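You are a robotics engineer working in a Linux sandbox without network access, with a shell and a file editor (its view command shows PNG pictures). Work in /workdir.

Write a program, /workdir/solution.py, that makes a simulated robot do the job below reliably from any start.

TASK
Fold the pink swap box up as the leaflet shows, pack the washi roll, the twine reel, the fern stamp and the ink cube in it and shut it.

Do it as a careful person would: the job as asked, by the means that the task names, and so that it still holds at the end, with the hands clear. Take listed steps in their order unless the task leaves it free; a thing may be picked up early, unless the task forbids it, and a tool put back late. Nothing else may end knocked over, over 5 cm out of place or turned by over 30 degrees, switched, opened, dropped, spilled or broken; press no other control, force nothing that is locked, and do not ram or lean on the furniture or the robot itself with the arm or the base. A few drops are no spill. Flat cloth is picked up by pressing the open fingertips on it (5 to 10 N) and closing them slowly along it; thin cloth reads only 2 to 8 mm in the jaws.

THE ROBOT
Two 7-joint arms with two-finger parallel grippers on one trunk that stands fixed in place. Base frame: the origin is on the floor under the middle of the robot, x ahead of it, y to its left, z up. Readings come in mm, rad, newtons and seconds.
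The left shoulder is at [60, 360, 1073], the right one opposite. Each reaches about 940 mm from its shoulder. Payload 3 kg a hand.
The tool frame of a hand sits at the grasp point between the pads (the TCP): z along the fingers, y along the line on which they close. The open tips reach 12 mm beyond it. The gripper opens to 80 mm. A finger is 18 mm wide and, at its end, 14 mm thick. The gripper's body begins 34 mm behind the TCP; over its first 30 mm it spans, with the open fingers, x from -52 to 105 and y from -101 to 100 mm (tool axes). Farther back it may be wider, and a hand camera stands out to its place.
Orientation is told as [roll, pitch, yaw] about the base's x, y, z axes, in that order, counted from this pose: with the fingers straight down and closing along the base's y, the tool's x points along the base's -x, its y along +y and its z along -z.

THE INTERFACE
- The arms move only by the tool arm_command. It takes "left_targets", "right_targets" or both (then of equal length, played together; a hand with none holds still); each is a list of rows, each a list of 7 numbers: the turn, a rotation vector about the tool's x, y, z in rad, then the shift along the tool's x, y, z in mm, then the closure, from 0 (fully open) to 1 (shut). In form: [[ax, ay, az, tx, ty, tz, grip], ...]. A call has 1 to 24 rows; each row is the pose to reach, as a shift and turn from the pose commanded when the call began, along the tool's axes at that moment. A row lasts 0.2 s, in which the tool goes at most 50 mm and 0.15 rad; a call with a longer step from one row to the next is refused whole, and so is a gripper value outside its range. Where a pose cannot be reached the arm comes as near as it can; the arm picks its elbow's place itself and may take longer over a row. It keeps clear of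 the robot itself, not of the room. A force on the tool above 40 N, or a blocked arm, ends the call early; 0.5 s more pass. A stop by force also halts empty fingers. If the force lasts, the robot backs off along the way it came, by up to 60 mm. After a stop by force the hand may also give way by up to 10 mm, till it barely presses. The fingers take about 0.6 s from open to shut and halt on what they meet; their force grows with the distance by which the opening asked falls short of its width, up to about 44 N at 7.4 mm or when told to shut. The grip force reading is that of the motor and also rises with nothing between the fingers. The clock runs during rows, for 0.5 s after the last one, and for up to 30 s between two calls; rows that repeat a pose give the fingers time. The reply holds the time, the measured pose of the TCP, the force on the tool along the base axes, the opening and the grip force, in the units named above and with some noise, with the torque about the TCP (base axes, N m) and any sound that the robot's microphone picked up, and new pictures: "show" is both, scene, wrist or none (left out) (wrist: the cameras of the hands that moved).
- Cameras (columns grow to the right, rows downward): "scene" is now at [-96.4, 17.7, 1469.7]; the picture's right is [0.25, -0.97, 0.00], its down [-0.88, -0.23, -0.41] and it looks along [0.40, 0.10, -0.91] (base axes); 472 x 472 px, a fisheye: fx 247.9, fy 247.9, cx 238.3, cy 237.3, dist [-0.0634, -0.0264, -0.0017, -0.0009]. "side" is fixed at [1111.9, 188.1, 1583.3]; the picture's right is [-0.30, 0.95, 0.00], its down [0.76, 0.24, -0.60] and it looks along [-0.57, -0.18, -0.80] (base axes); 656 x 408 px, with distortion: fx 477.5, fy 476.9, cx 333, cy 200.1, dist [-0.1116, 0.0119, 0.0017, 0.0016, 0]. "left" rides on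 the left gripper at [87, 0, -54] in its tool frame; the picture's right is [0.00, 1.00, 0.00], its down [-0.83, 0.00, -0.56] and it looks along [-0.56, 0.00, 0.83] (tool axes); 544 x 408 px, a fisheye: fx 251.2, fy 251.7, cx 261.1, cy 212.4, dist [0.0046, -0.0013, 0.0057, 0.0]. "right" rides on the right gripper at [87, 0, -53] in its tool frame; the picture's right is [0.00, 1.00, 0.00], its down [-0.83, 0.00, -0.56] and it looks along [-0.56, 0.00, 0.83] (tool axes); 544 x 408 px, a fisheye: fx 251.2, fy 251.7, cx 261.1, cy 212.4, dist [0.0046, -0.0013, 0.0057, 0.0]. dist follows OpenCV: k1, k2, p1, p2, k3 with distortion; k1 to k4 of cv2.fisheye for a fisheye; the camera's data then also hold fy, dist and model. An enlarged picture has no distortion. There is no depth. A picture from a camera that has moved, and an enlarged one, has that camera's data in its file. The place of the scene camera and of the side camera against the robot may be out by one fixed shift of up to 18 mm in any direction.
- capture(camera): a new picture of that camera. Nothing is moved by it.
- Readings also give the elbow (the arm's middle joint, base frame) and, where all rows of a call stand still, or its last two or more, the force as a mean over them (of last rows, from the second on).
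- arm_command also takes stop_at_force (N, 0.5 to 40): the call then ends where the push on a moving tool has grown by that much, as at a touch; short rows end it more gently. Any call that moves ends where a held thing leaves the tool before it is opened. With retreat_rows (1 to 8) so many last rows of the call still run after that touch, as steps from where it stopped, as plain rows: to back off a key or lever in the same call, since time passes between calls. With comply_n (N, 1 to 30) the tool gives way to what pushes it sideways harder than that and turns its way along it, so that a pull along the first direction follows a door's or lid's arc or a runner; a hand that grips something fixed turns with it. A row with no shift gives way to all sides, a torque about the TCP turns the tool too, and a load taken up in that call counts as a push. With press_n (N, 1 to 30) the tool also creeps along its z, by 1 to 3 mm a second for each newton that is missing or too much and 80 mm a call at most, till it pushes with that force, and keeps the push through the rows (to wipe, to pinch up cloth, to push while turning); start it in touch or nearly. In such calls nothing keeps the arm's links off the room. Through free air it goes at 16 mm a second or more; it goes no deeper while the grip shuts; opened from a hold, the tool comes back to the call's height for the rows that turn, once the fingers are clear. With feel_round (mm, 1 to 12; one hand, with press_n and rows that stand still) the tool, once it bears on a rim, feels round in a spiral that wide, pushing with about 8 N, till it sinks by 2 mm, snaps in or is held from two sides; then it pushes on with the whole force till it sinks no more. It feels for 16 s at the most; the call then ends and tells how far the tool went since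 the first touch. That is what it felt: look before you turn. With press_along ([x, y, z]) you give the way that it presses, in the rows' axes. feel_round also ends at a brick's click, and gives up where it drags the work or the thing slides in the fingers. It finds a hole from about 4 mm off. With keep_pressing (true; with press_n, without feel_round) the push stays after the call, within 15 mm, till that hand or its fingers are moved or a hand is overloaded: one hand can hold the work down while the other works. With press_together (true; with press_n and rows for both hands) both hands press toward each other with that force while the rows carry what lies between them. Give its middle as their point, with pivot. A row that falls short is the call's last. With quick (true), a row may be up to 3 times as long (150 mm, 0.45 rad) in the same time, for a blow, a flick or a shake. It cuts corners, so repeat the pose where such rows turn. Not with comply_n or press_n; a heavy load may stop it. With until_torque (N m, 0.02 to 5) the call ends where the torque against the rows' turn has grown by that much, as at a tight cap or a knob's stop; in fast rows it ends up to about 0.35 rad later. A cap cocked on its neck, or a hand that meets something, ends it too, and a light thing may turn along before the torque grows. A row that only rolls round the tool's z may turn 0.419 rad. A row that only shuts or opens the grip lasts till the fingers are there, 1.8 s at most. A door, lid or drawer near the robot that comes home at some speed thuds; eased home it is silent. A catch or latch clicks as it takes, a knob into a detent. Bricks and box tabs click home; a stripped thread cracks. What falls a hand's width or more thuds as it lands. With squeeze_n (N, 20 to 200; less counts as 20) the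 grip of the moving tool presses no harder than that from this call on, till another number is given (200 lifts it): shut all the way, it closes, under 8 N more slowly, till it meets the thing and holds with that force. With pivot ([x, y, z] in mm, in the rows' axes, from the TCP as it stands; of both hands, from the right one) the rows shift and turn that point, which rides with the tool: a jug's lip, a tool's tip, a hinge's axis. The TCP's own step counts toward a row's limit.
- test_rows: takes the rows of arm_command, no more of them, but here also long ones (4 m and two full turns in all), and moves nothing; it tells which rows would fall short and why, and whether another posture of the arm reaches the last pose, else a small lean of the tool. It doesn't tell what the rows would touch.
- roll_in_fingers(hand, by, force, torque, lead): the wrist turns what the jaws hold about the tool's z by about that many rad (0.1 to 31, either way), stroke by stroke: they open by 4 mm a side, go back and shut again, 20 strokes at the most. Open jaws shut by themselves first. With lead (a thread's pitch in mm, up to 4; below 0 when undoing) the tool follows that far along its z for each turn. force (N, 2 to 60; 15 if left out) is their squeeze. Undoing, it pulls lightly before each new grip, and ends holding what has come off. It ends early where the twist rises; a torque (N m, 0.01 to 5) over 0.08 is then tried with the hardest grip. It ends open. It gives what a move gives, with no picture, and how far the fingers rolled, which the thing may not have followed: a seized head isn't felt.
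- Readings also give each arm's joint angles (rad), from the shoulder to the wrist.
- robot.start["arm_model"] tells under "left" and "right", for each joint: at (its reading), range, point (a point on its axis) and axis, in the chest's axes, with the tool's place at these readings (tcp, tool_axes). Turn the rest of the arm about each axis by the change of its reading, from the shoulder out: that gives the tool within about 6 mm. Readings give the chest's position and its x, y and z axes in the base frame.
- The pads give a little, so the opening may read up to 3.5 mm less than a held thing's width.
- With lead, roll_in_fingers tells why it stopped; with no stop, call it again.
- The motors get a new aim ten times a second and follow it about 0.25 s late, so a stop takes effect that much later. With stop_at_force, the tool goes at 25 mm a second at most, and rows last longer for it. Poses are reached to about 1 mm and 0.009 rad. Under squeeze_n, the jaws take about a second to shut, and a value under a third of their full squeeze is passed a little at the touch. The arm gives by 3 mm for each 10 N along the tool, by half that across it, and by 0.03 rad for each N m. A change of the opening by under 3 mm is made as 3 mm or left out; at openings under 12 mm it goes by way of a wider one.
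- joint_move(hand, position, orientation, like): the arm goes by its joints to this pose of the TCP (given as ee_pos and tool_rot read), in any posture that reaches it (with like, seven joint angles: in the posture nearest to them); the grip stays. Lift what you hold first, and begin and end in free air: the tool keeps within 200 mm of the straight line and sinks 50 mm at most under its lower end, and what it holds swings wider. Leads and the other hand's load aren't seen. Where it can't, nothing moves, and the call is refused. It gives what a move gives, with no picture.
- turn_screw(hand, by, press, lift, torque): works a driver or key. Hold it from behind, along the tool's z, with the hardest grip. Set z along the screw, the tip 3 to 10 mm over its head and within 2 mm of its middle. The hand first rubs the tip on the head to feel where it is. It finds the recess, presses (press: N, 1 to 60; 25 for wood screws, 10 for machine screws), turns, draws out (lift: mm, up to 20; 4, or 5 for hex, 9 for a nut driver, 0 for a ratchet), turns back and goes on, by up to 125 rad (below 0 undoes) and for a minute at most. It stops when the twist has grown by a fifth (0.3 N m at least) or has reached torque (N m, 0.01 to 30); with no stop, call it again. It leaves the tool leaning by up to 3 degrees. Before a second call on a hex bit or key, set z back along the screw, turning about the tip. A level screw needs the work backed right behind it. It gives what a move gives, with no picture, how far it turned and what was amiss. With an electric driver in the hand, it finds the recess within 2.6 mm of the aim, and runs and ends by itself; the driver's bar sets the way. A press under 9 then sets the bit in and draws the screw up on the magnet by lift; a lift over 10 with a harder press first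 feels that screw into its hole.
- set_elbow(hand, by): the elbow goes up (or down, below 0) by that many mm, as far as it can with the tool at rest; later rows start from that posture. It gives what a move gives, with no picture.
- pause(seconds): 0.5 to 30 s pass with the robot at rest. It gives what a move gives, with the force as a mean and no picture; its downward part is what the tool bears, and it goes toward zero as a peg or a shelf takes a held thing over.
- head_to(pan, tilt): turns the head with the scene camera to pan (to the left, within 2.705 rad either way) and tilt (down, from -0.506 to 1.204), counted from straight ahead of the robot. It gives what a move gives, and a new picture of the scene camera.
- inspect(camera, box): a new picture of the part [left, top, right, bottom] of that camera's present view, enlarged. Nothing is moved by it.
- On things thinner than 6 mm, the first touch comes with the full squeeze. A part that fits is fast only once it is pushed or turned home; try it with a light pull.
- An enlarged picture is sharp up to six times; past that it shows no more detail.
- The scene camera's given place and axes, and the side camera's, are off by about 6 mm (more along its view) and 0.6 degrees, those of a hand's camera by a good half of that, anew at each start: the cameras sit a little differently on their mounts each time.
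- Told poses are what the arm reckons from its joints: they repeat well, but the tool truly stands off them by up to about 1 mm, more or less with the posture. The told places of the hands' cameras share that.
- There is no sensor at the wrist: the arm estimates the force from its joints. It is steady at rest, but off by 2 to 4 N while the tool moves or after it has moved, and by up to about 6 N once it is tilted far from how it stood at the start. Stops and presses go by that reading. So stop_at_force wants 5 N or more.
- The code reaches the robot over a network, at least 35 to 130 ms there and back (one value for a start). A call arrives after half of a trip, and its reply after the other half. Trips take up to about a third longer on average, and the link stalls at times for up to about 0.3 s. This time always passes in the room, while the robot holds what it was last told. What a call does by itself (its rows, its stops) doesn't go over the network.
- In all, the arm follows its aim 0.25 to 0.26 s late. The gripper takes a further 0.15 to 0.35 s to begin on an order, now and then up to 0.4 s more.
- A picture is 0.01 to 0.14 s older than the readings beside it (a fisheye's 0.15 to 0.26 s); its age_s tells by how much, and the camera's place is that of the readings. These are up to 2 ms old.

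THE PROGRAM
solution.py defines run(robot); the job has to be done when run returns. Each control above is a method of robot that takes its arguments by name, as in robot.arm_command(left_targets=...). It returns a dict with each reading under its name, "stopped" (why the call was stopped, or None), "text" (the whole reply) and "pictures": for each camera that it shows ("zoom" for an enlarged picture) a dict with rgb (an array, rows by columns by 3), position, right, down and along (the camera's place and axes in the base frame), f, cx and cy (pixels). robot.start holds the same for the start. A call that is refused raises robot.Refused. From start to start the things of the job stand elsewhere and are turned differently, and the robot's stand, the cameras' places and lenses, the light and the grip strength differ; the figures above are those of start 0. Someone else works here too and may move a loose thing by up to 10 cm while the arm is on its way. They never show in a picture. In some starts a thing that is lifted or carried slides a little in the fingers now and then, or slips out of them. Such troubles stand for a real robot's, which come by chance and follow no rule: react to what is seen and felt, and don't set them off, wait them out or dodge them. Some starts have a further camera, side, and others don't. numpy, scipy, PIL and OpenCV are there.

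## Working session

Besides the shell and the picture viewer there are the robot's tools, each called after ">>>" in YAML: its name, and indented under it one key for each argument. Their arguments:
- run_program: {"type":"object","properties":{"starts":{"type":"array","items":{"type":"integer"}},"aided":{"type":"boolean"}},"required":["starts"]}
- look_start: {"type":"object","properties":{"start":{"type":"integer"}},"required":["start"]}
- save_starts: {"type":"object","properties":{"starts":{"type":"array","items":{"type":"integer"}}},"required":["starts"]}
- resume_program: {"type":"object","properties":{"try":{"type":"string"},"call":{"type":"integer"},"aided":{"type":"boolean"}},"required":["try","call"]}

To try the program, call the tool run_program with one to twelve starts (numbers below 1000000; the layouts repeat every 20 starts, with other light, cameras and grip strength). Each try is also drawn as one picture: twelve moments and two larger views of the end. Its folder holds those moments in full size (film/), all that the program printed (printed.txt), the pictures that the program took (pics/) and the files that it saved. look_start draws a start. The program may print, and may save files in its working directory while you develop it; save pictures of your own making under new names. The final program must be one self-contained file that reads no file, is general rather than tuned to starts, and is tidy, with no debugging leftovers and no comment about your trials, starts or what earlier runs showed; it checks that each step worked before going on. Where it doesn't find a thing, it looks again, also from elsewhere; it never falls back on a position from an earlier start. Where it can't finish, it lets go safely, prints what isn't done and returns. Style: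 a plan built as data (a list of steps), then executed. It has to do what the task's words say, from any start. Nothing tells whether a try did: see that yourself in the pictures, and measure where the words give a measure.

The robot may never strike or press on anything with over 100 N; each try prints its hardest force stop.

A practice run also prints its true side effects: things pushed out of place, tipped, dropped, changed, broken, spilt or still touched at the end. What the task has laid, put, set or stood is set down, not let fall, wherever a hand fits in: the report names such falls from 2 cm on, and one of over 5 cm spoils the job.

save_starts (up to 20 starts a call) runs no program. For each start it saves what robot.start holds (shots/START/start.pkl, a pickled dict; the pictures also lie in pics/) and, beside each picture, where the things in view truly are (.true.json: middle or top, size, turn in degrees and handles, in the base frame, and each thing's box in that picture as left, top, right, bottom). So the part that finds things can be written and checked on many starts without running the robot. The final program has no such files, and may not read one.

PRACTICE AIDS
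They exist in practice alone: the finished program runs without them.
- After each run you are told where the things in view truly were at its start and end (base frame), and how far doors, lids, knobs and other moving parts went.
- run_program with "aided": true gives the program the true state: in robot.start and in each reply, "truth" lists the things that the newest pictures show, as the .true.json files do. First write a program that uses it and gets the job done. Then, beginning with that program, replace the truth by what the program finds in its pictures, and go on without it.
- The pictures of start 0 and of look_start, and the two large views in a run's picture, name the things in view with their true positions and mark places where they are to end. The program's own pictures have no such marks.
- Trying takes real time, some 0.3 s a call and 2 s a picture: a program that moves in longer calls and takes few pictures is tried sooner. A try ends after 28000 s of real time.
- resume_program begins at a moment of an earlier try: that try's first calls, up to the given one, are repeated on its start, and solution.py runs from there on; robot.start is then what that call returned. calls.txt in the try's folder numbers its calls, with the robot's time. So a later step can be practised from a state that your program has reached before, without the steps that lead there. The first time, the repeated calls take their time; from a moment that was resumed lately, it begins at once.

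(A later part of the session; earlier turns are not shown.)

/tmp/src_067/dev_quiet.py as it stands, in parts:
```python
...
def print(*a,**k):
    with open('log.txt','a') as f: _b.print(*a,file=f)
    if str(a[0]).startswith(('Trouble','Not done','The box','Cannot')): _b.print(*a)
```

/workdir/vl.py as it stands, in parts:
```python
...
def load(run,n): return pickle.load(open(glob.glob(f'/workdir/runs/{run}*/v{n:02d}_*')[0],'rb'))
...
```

>>> run_program:
  starts: [149,151,132,140,136,137,138,139]
  aided: true

```text
start 149: the program ran to its end; ended at 1090 s after 641 calls; force stops 0; side effects: none; picture: runs/068_start149/film.png
truly, at the start (base frame, mm): pink swap box middle [530.0, 87.0, 761.0], turned 18.0 degrees; washi roll middle [533.0, -227.0, 774.0], turned -176.0 degrees; pink swap box inside top [529.0, 89.0, 763.0], turned 18.0 degrees; twine reel middle [454.0, -233.0, 779.0], turned -176.0 degrees; fern stamp middle [527.0, -147.0, 775.0], turned -172.0 degrees; ink cube middle [447.0, -153.0, 774.0], turned 179.0 degrees; pink swap box back wall middle [499.0, 183.0, 761.0], turned to -0.0 degrees (shut 90.0, open 0.0); pink swap box right back ear middle [591.0, 212.0, 761.0], turned to 0.0 degrees (shut 90.0, open 0.0); pink swap box right side middle [621.0, 116.0, 761.0], turned to 0.0 degrees (shut 90.0, open 0.0); pink swap box left back ear middle [409.0, 154.0, 761.0], turned to 0.0 degrees (shut 90.0, open 0.0); pink swap box lid middle [471.0, 275.0, 761.0], turned to -0.0 degrees (shut 90.0, open 0.0); pink swap box left side middle [439.0, 58.0, 761.0], turned to 0.0 degrees (shut 90.0, open 0.0); pink swap box right lid wing middle [552.0, 303.0, 761.0], turned to 0.0 degrees (shut 90.0, open 0.0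); box leaflet middle [765.0, 250.0, 883.0], turned -90.0 degrees; pink swap box left lid wing middle [388.0, 251.0, 761.0], turned to 0.0 degrees (shut 90.0, open 0.0); pink swap box front wall middle [560.0, -9.0, 761.0], turned to -0.0 degrees (shut 90.0, open 0.0)
truly, at the end (base frame, mm): pink swap box middle [524.0, 139.0, 761.0], turned -3.0 degrees; washi roll middle [495.0, 179.0, 773.0], turned -114.0 degrees; pink swap box inside top [524.0, 141.0, 763.0], turned -3.0 degrees; twine reel middle [557.0, 175.0, 778.0], turned 116.0 degrees; fern stamp middle [553.0, 112.0, 774.0], turned 178.0 degrees; ink cube middle [492.0, 117.0, 773.0], turned 86.0 degrees; pink swap box wall top middle [519.0, 63.0, 804.0], turned to 92.4 degrees (shut 90.0, open 0.0); pink swap box front wall middle [519.0, 60.0, 783.0], turned to 89.3 degrees (shut 90.0, open 0.0); pink swap box inner wall middle [520.0, 67.0, 783.0], turned to 86.6 degrees (shut 90.0, open 0.0); pink swap box left front ear middle [472.0, 66.0, 783.0], turned to 89.5 degrees (shut 90.0, open 0.0); pink swap box right front ear middle [567.0, 61.0, 783.0], turned to 89.5 degrees (shut 90.0, open 0.0); pink swap box lid flap middle [520.0, 74.0, 782.0], turned to 103.1 degrees (shut 90.0, open 0.0); pink swap box back wall middle [528.0, 218.0, 783.0], turned to 90.6 degrees (shut 90.0, open 0.0); pink swap box lid middle [524.0, 144.0, 801.0], turned to 91.8 degrees (shut 90.0, open 0.0); pink swap box left back ear middle [478.0, 217.0, 783.0], turned to 90.1 degrees (shut 90.0, open 0.0); pink swap box right back ear middle [578.0, 212.0, 783.0], turned to 90.0 degrees (shut 90.0, open 0.0)
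truly, parts that move: pink swap box back wall turns from 90 (shut) to 0 (open) degrees: -0 at the start, -1.2 to 90.6 on the way, 90.6 at the end; pink swap box right back ear turns from 90 (shut) to 0 (open) degrees: 0 at the start, -14.9 to 152.7 on the way, 90 at the end; pink swap box right side turns from 90 (shut) to 0 (open) degrees: 0 at the start, 0 to 141.5 on the way, 89.4 at the end; pink swap box left back ear turns from 90 (shut) to 0 (open) degrees: 0 at the start, -12 to 154.9 on the way, 90.1 at the end; pink swap box lid turns from 90 (shut) to 0 (open) degrees: -0 at the start, -0.3 to 91.8 on the way, 91.8 at the end; pink swap box left side turns from 90 (shut) to 0 (open) degrees: 0 at the start, 0 to 140.1 on the way, 89.4 at the end; pink swap box right lid wing turns from 90 (shut) to 0 (open) degrees: 0 at the start, 0 to 101.4 on the way, 87.4 at the end; pink swap box left lid wing turns from 90 (shut) to 0 (open) degrees: 0 at the start, 0 to 109.1 on the way, 87.4 at the end
The box is folded, packed and shut.

start 151: the program ran to its end; ended at 1140 s after 682 calls; force stops 0; side effects: none; picture: runs/068_start151/film.png
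truly, at the start (base frame, mm): pink swap box middle [555.0, 222.0, 761.0], turned -7.0 degrees; washi roll middle [569.0, -139.0, 774.0], turned -112.0 degrees; pink swap box inside top [555.0, 223.0, 763.0], turned -7.0 degrees; twine reel middle [538.0, -213.0, 779.0], turned -112.0 degrees; fern stamp middle [495.0, -108.0, 775.0], turned -108.0 degrees; ink cube middle [464.0, -182.0, 774.0], turned -117.0 degrees; pink swap box left front ear middle [447.0, 132.0, 761.0], turned to -0.0 degrees (shut 90.0, open 0.0); pink swap box front wall middle [542.0, 122.0, 761.0], turned to -0.0 degrees (shut 90.0, open 0.0); pink swap box left side middle [460.0, 234.0, 761.0], turned to 0.0 degrees (shut 90.0, open 0.0); pink swap box wall top middle [539.0, 97.0, 761.0], turned to 0.0 degrees (shut 90.0, open 0.0); pink swap box inner wall middle [536.0, 73.0, 761.0], turned to 0.0 degrees (shut 90.0, open 0.0); pink swap box right front ear middle [636.0, 108.0, 761.0], turned to -0.0 degrees (shut 90.0, open 0.0); pink swap box right side middle [649.0, 210.0, 761.0], turned to 0.0 degrees (shut 90.0, open 0.0); pink swap box left back ear middle [472.0, 333.0, 761.0], turned to 0.0 degrees (shut 90.0, open 0.0); pink swap box back wall middle [567.0, 322.0, 761.0], turned to -0.0 degrees (shut 90.0, open 0.0); box leaflet middle [755.0, 238.0, 883.0], turned -90.0 degrees
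truly, at the end (base frame, mm): pink swap box middle [523.0, 139.0, 761.0], turned -4.0 degrees; washi roll middle [497.0, 178.0, 773.0], turned -51.0 degrees; pink swap box inside top [523.0, 141.0, 763.0], turned -4.0 degrees; twine reel middle [554.0, 174.0, 778.0], turned 177.0 degrees; fern stamp middle [549.0, 112.0, 774.0], turned 176.0 degrees; ink cube middle [489.0, 117.0, 773.0], turned 176.0 degrees; pink swap box wall top middle [518.0, 63.0, 805.0], turned to 90.2 degrees (shut 90.0, open 0.0); pink swap box front wall middle [517.0, 60.0, 783.0], turned to 89.3 degrees (shut 90.0, open 0.0); pink swap box inner wall middle [518.0, 67.0, 783.0], turned to 88.8 degrees (shut 90.0, open 0.0); pink swap box lid flap middle [518.0, 72.0, 784.0], turned to 96.0 degrees (shut 90.0, open 0.0); pink swap box left front ear middle [471.0, 67.0, 783.0], turned to 89.5 degrees (shut 90.0, open 0.0); pink swap box right front ear middle [565.0, 60.0, 783.0], turned to 89.5 degrees (shut 90.0, open 0.0); cream goods tray middle [516.0, -160.0, 766.0], turned -112.0 degrees; pink swap box lid middle [523.0, 144.0, 803.0], turned to 91.0 degrees (shut 90.0, open 0.0); pink swap box back wall middle [529.0, 218.0, 783.0], turned to 90.6 degrees (shut 90.0, open 0.0); pink swap box right back ear middle [578.0, 211.0, 783.0], turned to 90.0 degrees (shut 90.0, open 0.0)
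truly, parts that move: pink swap box left front ear turns from 90 (shut) to 0 (open) degrees: -0 at the start, -10.1 to 151.5 on the way, 89.5 at the end; pink swap box front wall turns from 90 (shut) to 0 (open) degrees: -0 at the start, -0 to 90.7 on the way, 89.3 at the end; pink swap box left side turns from 90 (shut) to 0 (open) degrees: 0 at the start, 0 to 139.2 on the way, 89.2 at the end; pink swap box wall top turns from 90 (shut) to 0 (open) degrees: 0 at the start, 0 to 97.7 on the way, 90.2 at the end; pink swap box inner wall turns from 90 (shut) to 0 (open) degrees: 0 at the start, 0 to 109.3 on the way, 88.8 at the end; pink swap box right front ear turns from 90 (shut) to 0 (open) degrees: -0 at the start, -12.8 to 150.9 on the way, 89.5 at the end; pink swap box right side turns from 90 (shut) to 0 (open) degrees: 0 at the start, 0 to 140.5 on the way, 89.2 at the end; pink swap box left back ear turns from 90 (shut) to 0 (open) degrees: 0 at the start, -10.1 to 152.1 on the way, 90 at the end
The box is folded, packed and shut.

start 132: the program ran to its end; ended at 1145 s after 689 calls; force stops 0; side effects: none; picture: runs/068_start132/film.png
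truly, at the start (base frame, mm): pink swap box middle [612.0, 49.0, 761.0], turned -1.0 degrees; washi roll middle [563.0, -224.0, 774.0], turned -5.0 degrees; pink swap box inside top [612.0, 51.0, 763.0], turned -1.0 degrees; twine reel middle [643.0, -230.0, 779.0], turned -5.0 degrees; fern stamp middle [557.0, -303.0, 775.0], turned -1.0 degrees; ink cube middle [637.0, -310.0, 774.0], turned -10.0 degrees; pink swap box back wall middle [614.0, 150.0, 761.0], turned to -0.0 degrees (shut 90.0, open 0.0); pink swap box left back ear middle [519.0, 151.0, 761.0], turned to 0.0 degrees (shut 90.0, open 0.0); pink swap box lid middle [617.0, 245.0, 761.0], turned to 0.0 degrees (shut 90.0, open 0.0); box leaflet middle [805.0, 209.0, 883.0], turned -89.0 degrees; pink swap box left lid wing middle [531.0, 250.0, 761.0], turned to 0.0 degrees (shut 90.0, open 0.0); pink swap box right back ear middle [710.0, 147.0, 761.0], turned to 0.0 degrees (shut 90.0, open 0.0); pink swap box left side middle [516.0, 51.0, 761.0], turned to 0.0 degrees (shut 90.0, open 0.0); pink swap box right lid wing middle [703.0, 246.0, 761.0], turned to 0.0 degrees (shut 90.0, open 0.0); pink swap box right side middle [708.0, 47.0, 761.0], turned to 0.0 degrees (shut 90.0, open 0.0); pink swap box lid flap middle [619.0, 336.0, 761.0], turned to 0.0 degrees (shut 90.0, open 0.0)
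truly, at the end (base frame, mm): pink swap box middle [535.0, 137.0, 761.0], turned -5.0 degrees; washi roll middle [511.0, 175.0, 773.0], turned 56.0 degrees; pink swap box inside top [535.0, 139.0, 763.0], turned -5.0 degrees; twine reel middle [568.0, 173.0, 778.0], turned -75.0 degrees; fern stamp middle [562.0, 110.0, 774.0], turned -4.0 degrees; ink cube middle [503.0, 118.0, 773.0], turned -94.0 degrees; pink swap box wall top middle [529.0, 61.0, 805.0], turned to 89.7 degrees (shut 90.0, open 0.0); pink swap box front wall middle [529.0, 58.0, 783.0], turned to 89.3 degrees (shut 90.0, open 0.0); pink swap box inner wall middle [529.0, 65.0, 783.0], turned to 89.4 degrees (shut 90.0, open 0.0); pink swap box left front ear middle [482.0, 65.0, 783.0], turned to 89.5 degrees (shut 90.0, open 0.0); pink swap box right front ear middle [576.0, 57.0, 783.0], turned to 89.5 degrees (shut 90.0, open 0.0); pink swap box lid flap middle [530.0, 70.0, 781.0], turned to 95.1 degrees (shut 90.0, open 0.0); pink swap box lid middle [535.0, 141.0, 801.0], turned to 91.9 degrees (shut 90.0, open 0.0); pink swap box back wall middle [541.0, 216.0, 783.0], turned to 90.6 degrees (shut 90.0, open 0.0); pink swap box left back ear middle [491.0, 216.0, 783.0], turned to 90.0 degrees (shut 90.0, open 0.0); pink swap box right back ear middle [591.0, 208.0, 783.0], turned to 90.0 degrees (shut 90.0, open 0.0)
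truly, parts that move: pink swap box back wall turns from 90 (shut) to 0 (open) degrees: -0 at the start, -1 to 90.6 on the way, 90.6 at the end; pink swap box left back ear turns from 90 (shut) to 0 (open) degrees: 0 at the start, -10.6 to 153 on the way, 90 at the end; pink swap box lid turns from 90 (shut) to 0 (open) degrees: 0 at the start, -0.4 to 91.9 on the way, 91.9 at the end; pink swap box left lid wing turns from 90 (shut) to 0 (open) degrees: 0 at the start, 0 to 108.6 on the way, 87.4 at the end; pink swap box right back ear turns from 90 (shut) to 0 (open) degrees: 0 at the start, -11.4 to 151.9 on the way, 90 at the end; pink swap box left side turns from 90 (shut) to 0 (open) degrees: 0 at the start, 0 to 139.4 on the way, 89.3 at the end; pink swap box right lid wing turns from 90 (shut) to 0 (open) degrees: 0 at the start, 0 to 99.2 on the way, 87.4 at the end; pink swap box right side turns from 90 (shut) to 0 (open) degrees: 0 at the start, 0 to 139.8 on the way, 89.3 at the end
The box is folded, packed and shut.

start 140: the program ran to its end; ended at 1041 s after 629 calls; force stops 0; side effects: none; picture: runs/068_start140/film.png
truly, at the start (base frame, mm): pink swap box middle [646.0, 144.0, 761.0], turned -1.0 degrees; washi roll middle [679.0, -223.0, 774.0], turned -100.0 degrees; pink swap box inside top [646.0, 146.0, 763.0], turned -1.0 degrees; twine reel middle [665.0, -301.0, 779.0], turned -100.0 degrees; fern stamp middle [601.0, -209.0, 775.0], turned -96.0 degrees; ink cube middle [587.0, -287.0, 774.0], turned -105.0 degrees; box leaflet middle [855.0, 217.0, 883.0], turned -89.0 degrees; pink swap box right side middle [742.0, 143.0, 761.0], turned to 0.0 degrees (shut 90.0, open 0.0); pink swap box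 back wall middle [647.0, 245.0, 761.0], turned to -0.0 degrees (shut 90.0, open 0.0); pink swap box right back ear middle [743.0, 243.0, 761.0], turned to 0.0 degrees (shut 90.0, open 0.0); pink swap box left side middle [551.0, 145.0, 761.0], turned to 0.0 degrees (shut 90.0, open 0.0); pink swap box front wall middle [645.0, 43.0, 761.0], turned to -0.0 degrees (shut 90.0, open 0.0); pink swap box left back ear middle [552.0, 245.0, 761.0], turned to 0.0 degrees (shut 90.0, open 0.0); pink swap box right front ear middle [741.0, 40.0, 761.0], turned to -0.0 degrees (shut 90.0, open 0.0); pink swap box wall top middle [645.0, 19.0, 761.0], turned to 0.0 degrees (shut 90.0, open 0.0); pink swap box left front ear middle [550.0, 42.0, 761.0], turned to -0.0 degrees (shut 90.0, open 0.0)
truly, at the end (base frame, mm): pink swap box middle [585.0, 141.0, 761.0], turned -5.0 degrees; washi roll middle [557.0, 181.0, 773.0], turned -42.0 degrees; pink swap box inside top [585.0, 143.0, 763.0], turned -5.0 degrees; twine reel middle [618.0, 177.0, 778.0], turned -169.0 degrees; fern stamp middle [610.0, 113.0, 774.0], turned 176.0 degrees; ink cube middle [550.0, 122.0, 773.0], turned 175.0 degrees; pink swap box wall top middle [578.0, 65.0, 805.0], turned to 90.1 degrees (shut 90.0, open 0.0); pink swap box front wall middle [578.0, 62.0, 783.0], turned to 89.3 degrees (shut 90.0, open 0.0); pink swap box inner wall middle [578.0, 69.0, 783.0], turned to 88.9 degrees (shut 90.0, open 0.0); pink swap box left front ear middle [531.0, 70.0, 783.0], turned to 89.5 degrees (shut 90.0, open 0.0); pink swap box right front ear middle [625.0, 61.0, 783.0], turned to 89.5 degrees (shut 90.0, open 0.0); pink swap box lid flap middle [579.0, 75.0, 782.0], turned to 95.8 degrees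 (shut 90.0, open 0.0); pink swap box back wall middle [592.0, 220.0, 783.0], turned to 90.6 degrees (shut 90.0, open 0.0); pink swap box lid middle [585.0, 146.0, 802.0], turned to 91.7 degrees (shut 90.0, open 0.0); pink swap box right back ear middle [641.0, 212.0, 783.0], turned to 90.0 degrees (shut 90.0, open 0.0); pink swap box left back ear middle [542.0, 221.0, 783.0], turned to 90.0 degrees (shut 90.0, open 0.0)
truly, parts that move: pink swap box right side turns from 90 (shut) to 0 (open) degrees: 0 at the start, 0 to 140.8 on the way, 89.3 at the end; pink swap box back wall turns from 90 (shut) to 0 (open) degrees: -0 at the start, -1 to 90.6 on the way, 90.6 at the end; pink swap box right back ear turns from 90 (shut) to 0 (open) degrees: 0 at the start, -13.5 to 151 on the way, 90 at the end; pink swap box left side turns from 90 (shut) to 0 (open) degrees: 0 at the start, 0 to 139.5 on the way, 89.3 at the end; pink swap box front wall turns from 90 (shut) to 0 (open) degrees: -0 at the start, -0 to 90.8 on the way, 89.3 at the end; pink swap box left back ear turns from 90 (shut) to 0 (open) degrees: 0 at the start, -10.7 to 152.1 on the way, 90 at the end; pink swap box right front ear turns from 90 (shut) to 0 (open) degrees: -0 at the start, -13.5 to 150.5 on the way, 89.5 at the end; pink swap box wall top turns from 90 (shut) to 0 (open) degrees: 0 at the start, 0 to 97.7 on the way, 90.1 at the end
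The box is folded, packed and shut.

start 136: the program ran to its end; ended at 1076 s after 644 calls; force stops 0; side effects: none; picture: runs/068_start136/film.png
truly, at the start (base frame, mm): pink swap box middle [589.0, 172.0, 761.0], turned 13.0 degrees; washi roll middle [621.0, -97.0, 774.0], turned -87.0 degrees; pink swap box inside top [588.0, 174.0, 763.0], turned 13.0 degrees; twine reel middle [625.0, -177.0, 779.0], turned -87.0 degrees; fern stamp middle [541.0, -100.0, 775.0], turned -83.0 degrees; ink cube middle [545.0, -180.0, 774.0], turned -92.0 degrees; pink swap box left back ear middle [473.0, 248.0, 761.0], turned to 0.0 degrees (shut 90.0, open 0.0); cream goods tray middle [583.0, -138.0, 766.0], turned -87.0 degrees; pink swap box back wall middle [565.0, 270.0, 761.0], turned to -0.0 degrees (shut 90.0, open 0.0); pink swap box left side middle [495.0, 150.0, 761.0], turned to 0.0 degrees (shut 90.0, open 0.0); pink swap box left lid wing middle [459.0, 346.0, 761.0], turned to 0.0 degrees (shut 90.0, open 0.0); pink swap box lid middle [543.0, 363.0, 761.0], turned to 0.0 degrees (shut 90.0, open 0.0); pink swap box right back ear middle [658.0, 292.0, 761.0], turned to 0.0 degrees (shut 90.0, open 0.0); pink swap box right side middle [682.0, 195.0, 761.0], turned to 0.0 degrees (shut 90.0, open 0.0); journal cover middle [832.0, -235.0, 799.0], turned to -0.0 degrees (shut 0.0, open 192.0); pink swap box left front ear middle [519.0, 50.0, 761.0], turned to -0.0 degrees (shut 90.0, open 0.0)
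truly, at the end (base frame, mm): pink swap box middle [536.0, 138.0, 761.0], turned -5.0 degrees; washi roll middle [511.0, 175.0, 773.0], turned -27.0 degrees; pink swap box inside top [536.0, 139.0, 763.0], turned -5.0 degrees; twine reel middle [570.0, 174.0, 778.0], turned -157.0 degrees; fern stamp middle [565.0, 109.0, 774.0], turned -5.0 degrees; ink cube middle [505.0, 115.0, 773.0], turned 176.0 degrees; pink swap box wall top middle [530.0, 62.0, 804.0], turned to 93.2 degrees (shut 90.0, open 0.0); pink swap box front wall middle [530.0, 58.0, 783.0], turned to 89.3 degrees (shut 90.0, open 0.0); pink swap box inner wall middle [530.0, 66.0, 783.0], turned to 85.8 degrees (shut 90.0, open 0.0); pink swap box right front ear middle [577.0, 58.0, 783.0], turned to 89.5 degrees (shut 90.0, open 0.0); pink swap box left front ear middle [483.0, 66.0, 783.0], turned to 89.5 degrees (shut 90.0, open 0.0); pink swap box lid flap middle [531.0, 73.0, 781.0], turned to 102.6 degrees (shut 90.0, open 0.0); cream goods tray middle [573.0, -138.0, 766.0], turned -87.0 degrees; pink swap box lid middle [536.0, 142.0, 801.0], turned to 92.2 degrees (shut 90.0, open 0.0); pink swap box back wall middle [542.0, 216.0, 783.0], turned to 90.6 degrees (shut 90.0, open 0.0); pink swap box right back ear middle [592.0, 209.0, 783.0], turned to 90.1 degrees (shut 90.0, open 0.0)
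truly, parts that move: pink swap box left back ear turns from 90 (shut) to 0 (open) degrees: 0 at the start, -13 to 152.5 on the way, 90.1 at the end; pink swap box back wall turns from 90 (shut) to 0 (open) degrees: -0 at the start, -1 to 90.6 on the way, 90.6 at the end; pink swap box left side turns from 90 (shut) to 0 (open) degrees: 0 at the start, 0 to 140.6 on the way, 89.6 at the end; pink swap box left lid wing turns from 90 (shut) to 0 (open) degrees: 0 at the start, 0 to 109 on the way, 87.4 at the end; pink swap box lid turns from 90 (shut) to 0 (open) degrees: 0 at the start, -0.4 to 92.2 on the way, 92.2 at the end; pink swap box right back ear turns from 90 (shut) to 0 (open) degrees: 0 at the start, -11.2 to 152.6 on the way, 90.1 at the end; pink swap box right side turns from 90 (shut) to 0 (open) degrees: 0 at the start, 0 to 139.7 on the way, 89.5 at the end; journal cover turns from 0 (shut) to 192 (open) degrees: -0 at the start, -0 to -0 on the way, -0 at the end
The box is folded, packed and shut.

start 137: the program ran to its end; ended at 1102 s after 633 calls; force stops 0; side effects: none; picture: runs/068_start137/film.png
truly, at the start (base frame, mm): pink swap box middle [586.0, 40.0, 761.0], turned 13.0 degrees; washi roll middle [596.0, -244.0, 774.0], turned -96.0 degrees; pink swap box inside top [586.0, 41.0, 763.0], turned 13.0 degrees; twine reel middle [587.0, -323.0, 779.0], turned -96.0 degrees; fern stamp middle [517.0, -235.0, 775.0], turned -92.0 degrees; ink cube middle [508.0, -314.0, 774.0], turned -101.0 degrees; pink swap box back wall middle [564.0, 138.0, 761.0], turned to -0.0 degrees (shut 90.0, open 0.0); pink swap box right back ear middle [657.0, 158.0, 761.0], turned to 0.0 degrees (shut 90.0, open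 0.0); pink swap box right side middle [679.0, 60.0, 761.0], turned to 0.0 degrees (shut 90.0, open 0.0); box leaflet middle [815.0, 150.0, 883.0], turned -90.0 degrees; cream goods tray middle [552.0, -279.0, 766.0], turned -96.0 degrees; pink swap box left back ear middle [471.0, 116.0, 761.0], turned to 0.0 degrees (shut 90.0, open 0.0); pink swap box lid middle [543.0, 231.0, 761.0], turned to 0.0 degrees (shut 90.0, open 0.0); pink swap box left side middle [493.0, 19.0, 761.0], turned to 0.0 degrees (shut 90.0, open 0.0); pink swap box right lid wing middle [626.0, 253.0, 761.0], turned to 0.0 degrees (shut 90.0, open 0.0); pink swap box front wall middle [608.0, -59.0, 761.0], turned to -0.0 degrees (shut 90.0, open 0.0)
truly, at the end (base frame, mm): pink swap box middle [535.0, 139.0, 761.0], turned -4.0 degrees; washi roll middle [509.0, 176.0, 773.0], turned -97.0 degrees; pink swap box inside top [535.0, 140.0, 763.0], turned -4.0 degrees; twine reel middle [565.0, 174.0, 778.0], turned -166.0 degrees; fern stamp middle [561.0, 111.0, 774.0], turned 176.0 degrees; ink cube middle [504.0, 117.0, 773.0], turned 175.0 degrees; pink swap box wall top middle [530.0, 63.0, 805.0], turned to 90.4 degrees (shut 90.0, open 0.0); pink swap box front wall middle [530.0, 60.0, 783.0], turned to 89.3 degrees (shut 90.0, open 0.0); pink swap box inner wall middle [530.0, 67.0, 783.0], turned to 88.6 degrees (shut 90.0, open 0.0); pink swap box left front ear middle [483.0, 66.0, 783.0], turned to 89.5 degrees (shut 90.0, open 0.0); pink swap box right front ear middle [577.0, 60.0, 783.0], turned to 89.5 degrees (shut 90.0, open 0.0); pink swap box lid flap middle [531.0, 73.0, 781.0], turned to 97.8 degrees (shut 90.0, open 0.0); pink swap box lid middle [535.0, 143.0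, 801.0], turned to 91.9 degrees (shut 90.0, open 0.0); pink swap box back wall middle [540.0, 217.0, 783.0], turned to 90.6 degrees (shut 90.0, open 0.0); pink swap box left back ear middle [490.0, 218.0, 783.0], turned to 90.0 degrees (shut 90.0, open 0.0); pink swap box right back ear middle [590.0, 211.0, 783.0], turned to 90.0 degrees (shut 90.0, open 0.0)
truly, parts that move: pink swap box back wall turns from 90 (shut) to 0 (open) degrees: -0 at the start, -1.1 to 90.6 on the way, 90.6 at the end; pink swap box right back ear turns from 90 (shut) to 0 (open) degrees: 0 at the start, -11.4 to 149.9 on the way, 90 at the end; pink swap box right side turns from 90 (shut) to 0 (open) degrees: 0 at the start, 0 to 139.8 on the way, 89.3 at the end; pink swap box left back ear turns from 90 (shut) to 0 (open) degrees: 0 at the start, -12.3 to 152.3 on the way, 90 at the end; pink swap box lid turns from 90 (shut) to 0 (open) degrees: 0 at the start, -0.4 to 91.9 on the way, 91.9 at the end; pink swap box left side turns from 90 (shut) to 0 (open) degrees: 0 at the start, 0 to 140.2 on the way, 89.3 at the end; pink swap box right lid wing turns from 90 (shut) to 0 (open) degrees: 0 at the start, 0 to 102.2 on the way, 87.4 at the end; pink swap box front wall turns from 90 (shut) to 0 (open) degrees: -0 at the start, -0 to 90.7 on the way, 89.3 at the end
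The box is folded, packed and shut.

start 138: the program ran to its end; ended at 1092 s after 648 calls; force stops 0; side effects: none; picture: runs/068_start138/film.png
truly, at the start (base frame, mm): pink swap box middle [632.0, 141.0, 761.0], turned 10.0 degrees; washi roll middle [665.0, -103.0, 774.0], turned -90.0 degrees; pink swap box inside top [632.0, 142.0, 763.0], turned 10.0 degrees; twine reel middle [665.0, -183.0, 779.0], turned -90.0 degrees; fern stamp middle [585.0, -103.0, 775.0], turned -86.0 degrees; ink cube middle [585.0, -183.0, 774.0], turned -95.0 degrees; pink swap box back wall middle [615.0, 240.0, 761.0], turned to -0.0 degrees (shut 90.0, open 0.0); pink swap box left back ear middle [521.0, 223.0, 761.0], turned to 0.0 degrees (shut 90.0, open 0.0); pink swap box left lid wing middle [514.0, 322.0, 761.0], turned to 0.0 degrees (shut 90.0, open 0.0); pink swap box lid middle [599.0, 334.0, 761.0], turned to 0.0 degrees (shut 90.0, open 0.0); pink swap box left side middle [538.0, 125.0, 761.0], turned to 0.0 degrees (shut 90.0, open 0.0); pink swap box right back ear middle [709.0, 256.0, 761.0], turned to 0.0 degrees (shut 90.0, open 0.0); pink swap box right lid wing middle [683.0, 352.0, 761.0], turned to 0.0 degrees (shut 90.0, open 0.0); pink swap box lid flap middle [584.0, 424.0, 761.0], turned to 0.0 degrees (shut 90.0, open 0.0); cream goods tray middle [625.0, -143.0, 766.0], turned -90.0 degrees; pink swap box right side middle [727.0, 157.0, 761.0], turned to 0.0 degrees (shut 90.0, open 0.0)
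truly, at the end (base frame, mm): pink swap box middle [585.0, 138.0, 761.0], turned -4.0 degrees; washi roll middle [559.0, 176.0, 773.0], turned -28.0 degrees; pink swap box inside top [586.0, 140.0, 763.0], turned -4.0 degrees; twine reel middle [617.0, 173.0, 778.0], turned -159.0 degrees; fern stamp middle [610.0, 110.0, 774.0], turned -4.0 degrees; ink cube middle [553.0, 117.0, 773.0], turned 175.0 degrees; pink swap box wall top middle [580.0, 62.0, 804.0], turned to 90.7 degrees (shut 90.0, open 0.0); pink swap box front wall middle [580.0, 59.0, 783.0], turned to 89.3 degrees (shut 90.0, open 0.0); pink swap box inner wall middle [580.0, 66.0, 783.0], turned to 88.4 degrees (shut 90.0, open 0.0); pink swap box right front ear middle [627.0, 59.0, 783.0], turned to 89.5 degrees (shut 90.0, open 0.0); pink swap box left front ear middle [533.0, 66.0, 783.0], turned to 89.5 degrees (shut 90.0, open 0.0); pink swap box lid flap middle [581.0, 74.0, 782.0], turned to 103.1 degrees (shut 90.0, open 0.0); cream goods tray middle [620.0, -144.0, 766.0], turned -89.0 degrees; pink swap box lid middle [586.0, 143.0, 801.0], turned to 91.8 degrees (shut 90.0, open 0.0); pink swap box back wall middle [591.0, 217.0, 783.0], turned to 90.6 degrees (shut 90.0, open 0.0); pink swap box left back ear middle [541.0, 217.0, 783.0], turned to 90.0 degrees (shut 90.0, open 0.0)
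truly, parts that move: pink swap box back wall turns from 90 (shut) to 0 (open) degrees: -0 at the start, -1 to 90.6 on the way, 90.6 at the end; pink swap box left back ear turns from 90 (shut) to 0 (open) degrees: 0 at the start, -13.6 to 152.7 on the way, 90 at the end; pink swap box left lid wing turns from 90 (shut) to 0 (open) degrees: 0 at the start, 0 to 108.2 on the way, 87.4 at the end; pink swap box lid turns from 90 (shut) to 0 (open) degrees: 0 at the start, -0.4 to 91.8 on the way, 91.8 at the end; pink swap box left side turns from 90 (shut) to 0 (open) degrees: 0 at the start, 0 to 140.9 on the way, 89.3 at the end; pink swap box right back ear turns from 90 (shut) to 0 (open) degrees: 0 at the start, -13.9 to 153.8 on the way, 90 at the end; pink swap box right lid wing turns from 90 (shut) to 0 (open) degrees: 0 at the start, 0 to 103.3 on the way, 87.4 at the end; pink swap box lid flap turns from 90 (shut) to 0 (open) degrees: 0 at the start, -0.6 to 172 on the way, 103.1 at the end
Trouble in "pack the ink cube": the ink cube is not in the jaws
The box is folded, packed and shut.

start 139: the program ran to its end; ended at 1048 s after 628 calls; force stops 0; side effects: none; picture: runs/068_start139/film.png
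truly, at the start (base frame, mm): pink swap box middle [630.0, 188.0, 761.0], turned 8.0 degrees; washi roll middle [675.0, -100.0, 774.0], turned -90.0 degrees; pink swap box inside top [630.0, 190.0, 763.0], turned 8.0 degrees; twine reel middle [675.0, -180.0, 779.0], turned -90.0 degrees; fern stamp middle [595.0, -100.0, 775.0], turned -86.0 degrees; ink cube middle [595.0, -180.0, 774.0], turned -95.0 degrees; pink swap box back wall middle [616.0, 288.0, 761.0], turned to -0.0 degrees (shut 90.0, open 0.0); pink swap box left back ear middle [522.0, 273.0, 761.0], turned to 0.0 degrees (shut 90.0, open 0.0); pink swap box lid middle [602.0, 382.0, 761.0], turned to 0.0 degrees (shut 90.0, open 0.0); pink swap box right back ear middle [710.0, 301.0, 761.0], turned to 0.0 degrees (shut 90.0, open 0.0); pink swap box left lid wing middle [517.0, 373.0, 761.0], turned to 0.0 degrees (shut 90.0, open 0.0); pink swap box left side middle [536.0, 174.0, 761.0], turned to 0.0 degrees (shut 90.0, open 0.0); pink swap box right lid wing middle [687.0, 397.0, 761.0], turned to 0.0 degrees (shut 90.0, open 0.0); pink swap box right side middle [725.0, 202.0, 761.0], turned to 0.0 degrees (shut 90.0, open 0.0); box leaflet middle [865.0, 250.0, 883.0], turned -90.0 degrees; pink swap box lid flap middle [589.0, 472.0, 761.0], turned to 0.0 degrees (shut 90.0, open 0.0)
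truly, at the end (base frame, mm): pink swap box middle [587.0, 138.0, 761.0], turned -3.0 degrees; washi roll middle [561.0, 176.0, 773.0], turned -24.0 degrees; pink swap box inside top [587.0, 140.0, 763.0], turned -3.0 degrees; twine reel middle [619.0, 174.0, 778.0], turned -158.0 degrees; fern stamp middle [614.0, 111.0, 774.0], turned -4.0 degrees; ink cube middle [555.0, 117.0, 773.0], turned 177.0 degrees; pink swap box wall top middle [582.0, 62.0, 804.0], turned to 90.7 degrees (shut 90.0, open 0.0); pink swap box front wall middle [582.0, 59.0, 783.0], turned to 89.3 degrees (shut 90.0, open 0.0); pink swap box inner wall middle [582.0, 66.0, 783.0], turned to 88.3 degrees (shut 90.0, open 0.0); pink swap box left front ear middle [535.0, 65.0, 783.0], turned to 89.5 degrees (shut 90.0, open 0.0); pink swap box lid flap middle [583.0, 72.0, 782.0], turned to 96.8 degrees (shut 90.0, open 0.0); cream goods tray middle [635.0, -140.0, 766.0], turned -90.0 degrees; pink swap box lid middle [587.0, 143.0, 802.0], turned to 91.7 degrees (shut 90.0, open 0.0); pink swap box back wall middle [591.0, 217.0, 783.0], turned to 90.6 degrees (shut 90.0, open 0.0); pink swap box left back ear middle [541.0, 217.0, 783.0], turned to 90.0 degrees (shut 90.0, open 0.0); pink swap box right back ear middle [641.0, 211.0, 783.0], turned to 90.0 degrees (shut 90.0, open 0.0)
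truly, parts that move: pink swap box back wall turns from 90 (shut) to 0 (open) degrees: -0 at the start, -1 to 90.6 on the way, 90.6 at the end; pink swap box left back ear turns from 90 (shut) to 0 (open) degrees: 0 at the start, -14.9 to 154.4 on the way, 90 at the end; pink swap box lid turns from 90 (shut) to 0 (open) degrees: 0 at the start, -0.4 to 91.7 on the way, 91.7 at the end; pink swap box right back ear turns from 90 (shut) to 0 (open) degrees: 0 at the start, -11.7 to 154 on the way, 90 at the end; pink swap box left lid wing turns from 90 (shut) to 0 (open) degrees: 0 at the start, 0 to 109.4 on the way, 87.4 at the end; pink swap box left side turns from 90 (shut) to 0 (open) degrees: 0 at the start, 0 to 141.5 on the way, 89.3 at the end; pink swap box right lid wing turns from 90 (shut) to 0 (open) degrees: 0 at the start, 0 to 101.1 on the way, 87.4 at the end; pink swap box right side turns from 90 (shut) to 0 (open) degrees: 0 at the start, 0 to 140 on the way, 89.3 at the end
The box is folded, packed and shut.
```

```bash
cd /workdir; for s in 149 151 132 140 136 137 138 139; do echo "== $s: $(grep -c '!!' runs/068_start$s/log.txt) flags; clicks $(grep -o 'click' runs/068_start$s/trace.txt | wc -l); thuds $(grep -c 'thud' runs/068_start$s/trace.txt); reach $(grep -c 'out of reach' runs/068_start$s/trace.txt)"; grep '!!' runs/068_start$s/log.txt | cut -c1-200; done; python3 - <<'E'
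import glob,pickle
for s in(136,138):
    prev=None
    for f in sorted(glob.glob(f'/workdir/runs/068_start{s}/v*.pkl')):
        t=pickle.load(open(f,'rb'))['truth']
        if 'cream goods tray' in t:
            c=tuple(t['cream goods tray']['centre'][:2])
            if c!=prev: print(s,f.split('/')[-1],c); prev=c
E
grep -A14 'pack the washi' runs/068_start136/log.txt | cut -c1-140; grep -A30 'pack the washi' runs/068_start138/log.txt | cut -c1-140
```

```text
== 149: 0 flags; clicks 2; thuds 0; reach 0
== 151: 0 flags; clicks 2; thuds 0; reach 0
== 132: 0 flags; clicks 2; thuds 0; reach 0
== 140: 0 flags; clicks 2; thuds 0; reach 0
== 136: 0 flags; clicks 2; thuds 0; reach 0
== 137: 0 flags; clicks 2; thuds 0; reach 0
== 138: 0 flags; clicks 2; thuds 0; reach 0
== 139: 0 flags; clicks 2; thuds 0; reach 0
136 v01_calib.pkl (583.0, -138.0)
136 v25_box.pkl (576.0, -139.0)
136 v28_box.pkl (572.0, -138.0)
136 v32_box.pkl (573.0, -138.0)
138 v01_calib.pkl (625.0, -143.0)
138 v24_box.pkl (620.0, -144.0)
801 pack the washi roll
801 slide the box into place
   v22 [533.9  58.8   0.4] [ 0.9 -0.2  0.4] fit 0.87 2s back_wall=11 lid=4(6) far_front_ear=80(90)
   v23 goods 0 w 0.90 [1.4 1.5]
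   v24 goods 0 w 0.85 [0.7 1.1]
   v25 [533.9  59.2   0.4] [0.9 0.2 0.4] fit 0.91 1s far_front_ear=80(90)
851 pack the twine reel
   v26 goods 0 t 0.86 [1.4 1.5]
   v27 goods 0 t 0.70 [-0.4  0.4]
   v28 [534.   58.9   0.4] [ 1.  -0.1  0.4] fit 0.89 1s far_front_ear=80(90)
878 pack the fern stamp
   v29 goods 0 f 0.85 [1.4 1.5] -1
   v30 goods 0 f 0.85 [1.4 1.5] 0
   v31 goods 0 f 0.68 [0.6 1.1] 0
   v32 [534.5  59.2   0.5] [1.5 0.2 0.5] fit 0.92 1s far_front_ear=80(90)
792 pack the washi roll
792 slide the box into place
   v21 [582.7  59.9   0.3] [-0.3 -0.1  0.3] fit 0.92 2s back_wall=10 lid=5(7)
   v22 goods 0 w 0.88 [-1.1  0. ]
   v23 goods 0 w 0.83 [1.  0.8]
   v24 [582.6  60.1   0.3] [-0.4  0.1  0.3] fit 0.90 1s 
843 pack the twine reel
   v25 goods 0 t 0.86 [-0.6 -1. ]
   v26 goods 0 t 0.72 [-2.6  0.3]
   v27 [582.6  60.1   0.3] [-0.4  0.1  0.3] fit 0.91 1s 
870 pack the fern stamp
   v28 goods 0 f 0.85 [-0.6 -0.5] -0
   v29 goods 0 f 0.70 [0.7 0.3] -1
   v30 [583.   60.5   0.3] [-0.1  0.5 -0.2] fit 0.91 1s 
898 pack the ink cube
   v31 goods 0 i 0.84 [-1.1 -0.5] 0
Trouble in "pack the ink cube": the ink cube is not in the jaws
   v32 [583.   60.4   0.3] [-0.1  0.4 -0.2] fit 0.91 1s 
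   v33 goods 0 i 0.16 [-73.6 -60. ] 5
   v34 goods 128 i 0.26 -
   v35 goods 128 i 0.82 [-0.1 -0.5] 0
   v36 goods 0 i 0.85 [-0.1 -0.5] 0
   v37 goods 0 i 0.69 [-1.4  0.3] 0
   v38 [583.2  60.3   0.3] [ 0.   0.3 -0.2] fit 0.90 1s 
950 slide the box into place
   v39 [582.6 147.9  -0.1] [-0.4 -0.1 -0.1] fit 0.86 2s back_wall=10 lid=5(7)
970 press the front wall level again
   v40 [582.6 147.5  -0.2] [-0.3 -0.   0.3] fit 0.84 1s 
996 bring the lid over, wings inside
   v41 [585.5 144.2  -4.1] [-0.5  0.2  0.2] fit 0.81 4s back_wall=90(91) lid=62(62) tuck=92(103) far_wing=95(87) near_wing=97
1052 shut the lid, tuck inside
```

View /workdir/runs/068_start136/film.png

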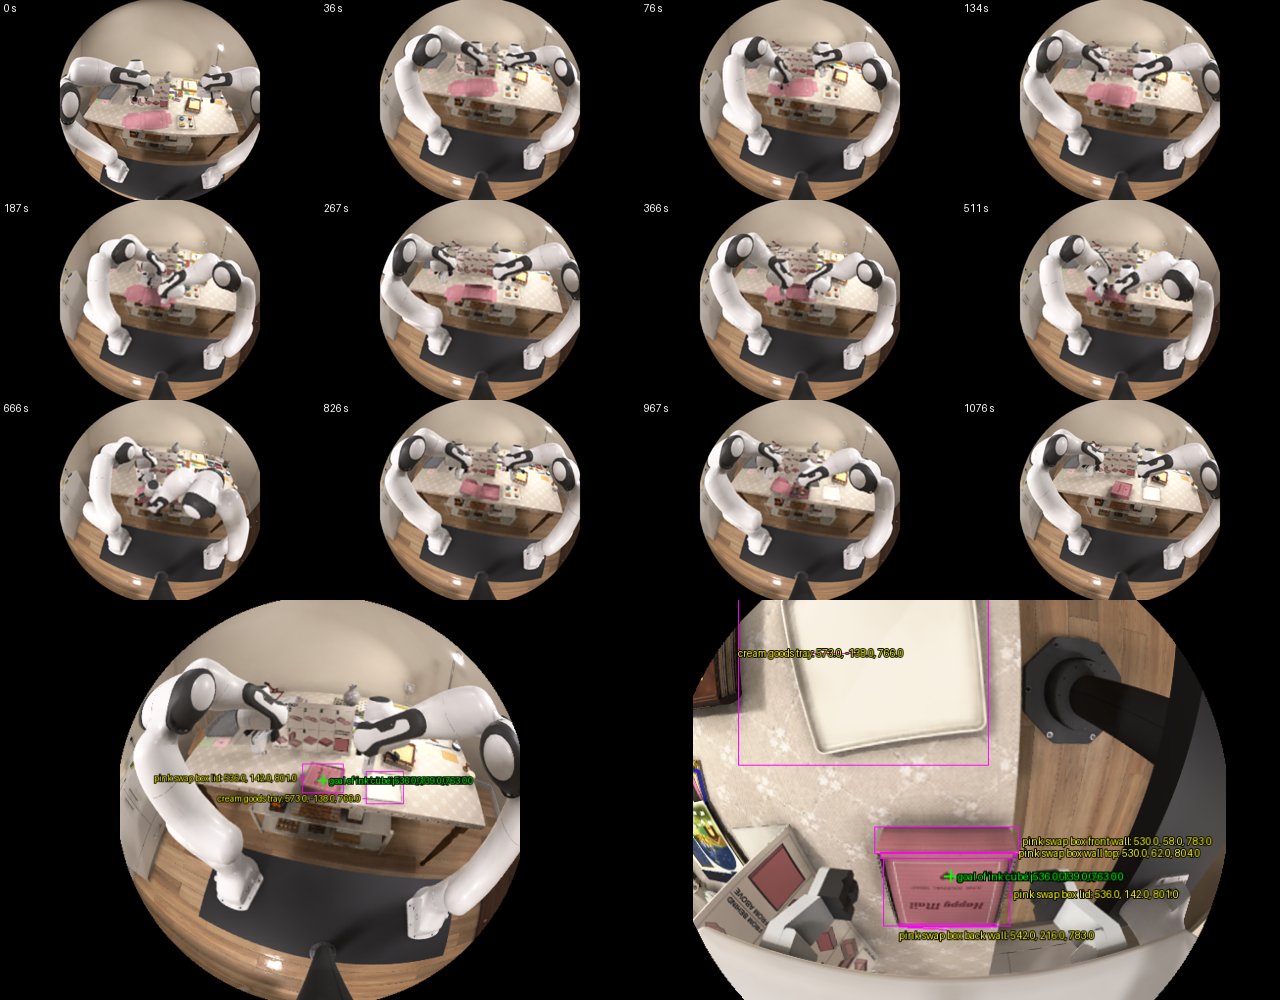

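```bash
cd /workdir; grep -A52 '== pack the washi' runs/068_start136/trace.txt | grep -v stand_back | sed 's/ q[-0-9.,]*//' | cut -c1-130 | tail -32; python3 - <<'E'
import glob,pickle
for f in sorted(glob.glob(f'/workdir/runs/068_start136/v2[2-8]*.pkl')):
    t=pickle.load(open(f,'rb'))['truth']
    print(f[-14:],{k[:5]:v['centre'][:2] for k,v in t.items() if k in('cream goods tray','washi roll','twine reel','fern stamp','ink cube')})
print(pickle.load(open('/workdir/runs/068_start136/v01_calib.pkl','rb'))['truth']['cream goods tray'])
E
```

```text
833.0 pack:1424 r [  87.3 -154.6   13.1] F[1.2 0.3 4.1] w44.4 
834.2 pack:1431 r [  87.2 -155.5   66.4] F[ 0.5 -0.3 -1.4] w44.4 
837.1 set_down:1402 r [-27.7  37.7  66.7] F[ 2.2 -0.5  0.1] w44.4 
840.4 set_down:1405 r [-28.2  36.3  11.8] F[ 2.2 -0.5  0.9] w44.4 stopped in row 2 (right hand): the force on the tool changed by 
842.0 set_down:1409 r [-28.3  36.3  11.8] F[ 2.3 -0.9  0.2] w51.4 
843.3 set_down:1410 r [-28.   36.2  65.5] F[ 1.9 -1.2 -1. ] w51.4 
845.1 pack:1445 r [-28.2  37.4  65. ] F[ 2.  -1.3 -0.8] w80.0 
== pack the twine reel
853.4 hover_over:1390 r [  89.5 -235.3  159.6] F[ 2.5 -0.4  1.7] w80.0 
854.7 hover_over:1390 r [  89.9 -234.2   62. ] F[ 1.5 -1.5  0.4] w80.0 
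856.2 pack:1421 r [  86.  -236.2   42.1] F[-0.2 -0.4  0.6] w52.0 
858.0 pack:1422 r [  86.6 -236.    12.9] F[1.9 0.6 3.2] w52.0 
860.4 pack:1424 r [  86.5 -236.2   12.9] F[1.6 0.4 1.7] w35.9 
861.6 pack:1431 r [  86.  -236.2   66.9] F[ 1.9 -0.  -0.3] w35.9 
864.3 set_down:1402 r [27.8 37.4 67.7] F[ 1.8 -1.2  0.3] w35.9 
867.7 set_down:1405 r [29.3 38.5 11.8] F[ 1.6 -0.7  0.8] w35.9 stopped in row 2 (right hand): the force on the tool changed by as 
869.4 set_down:1409 r [29.3 38.4 11.8] F[ 1.5 -0.5  0.7] w41.9 
870.8 set_down:1410 r [28.7 37.3 64.9] F[ 2.5 -1.8  2.2] w41.9 
872.8 pack:1445 r [28.6 37.4 65.1] F[ 1.9 -1.4  1.9] w79.9 
== pack the fern stamp
879.7 hover_over:1390 r [   7.8 -157.4  159.2] F[ 1.7 -2.2  1.4] w79.9 
881.1 hover_over:1390 r [   7.4 -156.7   62. ] F[ 1.9 -1.9  0.9] w79.9 
882.7 hover_over:1390 r [  -1.1 -158.2   61.9] F[ 1.9 -1.1 -0.2] w79.9 
884.8 pack:1421 r [  -2.2 -156.4   34.4] F[ 1.5 -0.3  0.1] w49.9 
886.2 pack:1422 r [  -1.7 -156.4   12.6] F[1.1 0.2 0.6] w49.9 
888.8 pack:1424 r [  -2.6 -156.6   12.6] F[ 1.2 -0.1  0.4] w33.7 
890.0 pack:1431 r [  -1.9 -156.5   67. ] F[ 1.2 -0.7  0.9] w33.7 
893.4 set_down:1402 r [ 28.2 -22.1  66.9] F[ 0.4  0.2 -0.7] w33.7 
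896.6 set_down:1405 r [ 28.9 -23.2  11.4] F[ 1.9 -0.2  1. ] w33.5 stopped in row 2 (right hand): the force on the tool changed by 
898.1 set_down:1409 r [ 28.9 -23.2  11.4] F[ 1.8 -0.2  0.9] w39.6 
899.5 set_down:1410 r [ 29.1 -22.9  65. ] F[ 2.3  0.4 -1.7] w39.6 
901.5 pack:1445 r [ 29.1 -23.   65.1] F[ 2.1  0.3 -1.4] w79.6 
36/v22_box.pkl {'washi': [621.0, -97.0], 'twine': [625.0, -177.0], 'fern ': [541.0, -100.0], 'ink c': [545.0, -180.0], 'cream': [583.0, -138.0]}
/v23_goods.pkl {'washi': [621.0, -97.0], 'twine': [625.0, -177.0], 'fern ': [541.0, -100.0], 'ink c': [545.0, -180.0], 'cream': [583.0, -138.0]}
/v24_goods.pkl {'washi': [506.0, 94.0], 'twine': [621.0, -177.0], 'fern ': [535.0, -101.0], 'ink c': [541.0, -181.0]}
36/v25_box.pkl {'washi': [506.0, 94.0], 'twine': [621.0, -177.0], 'fern ': [535.0, -101.0], 'ink c': [541.0, -181.0], 'cream': [576.0, -139.0]}
/v26_goods.pkl {'washi': [506.0, 94.0], 'twine': [621.0, -177.0], 'fern ': [535.0, -101.0], 'ink c': [541.0, -181.0], 'cream': [576.0, -139.0]}
/v27_goods.pkl {'washi': [506.0, 94.0], 'twine': [564.0, 97.0], 'fern ': [532.0, -100.0], 'ink c': [539.0, -180.0]}
36/v28_box.pkl {'washi': [506.0, 94.0], 'twine': [564.0, 97.0], 'fern ': [532.0, -100.0], 'ink c': [539.0, -180.0], 'cream': [572.0, -138.0]}
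{'name': 'cream goods tray', 'centre': [583.0, -138.0, 766.0], 'size': [170.0, 170.0, 12.0], 'yaw': -87.0, 'tilt': 0, 'foot_top_z': [760.0, 772.0]}
```

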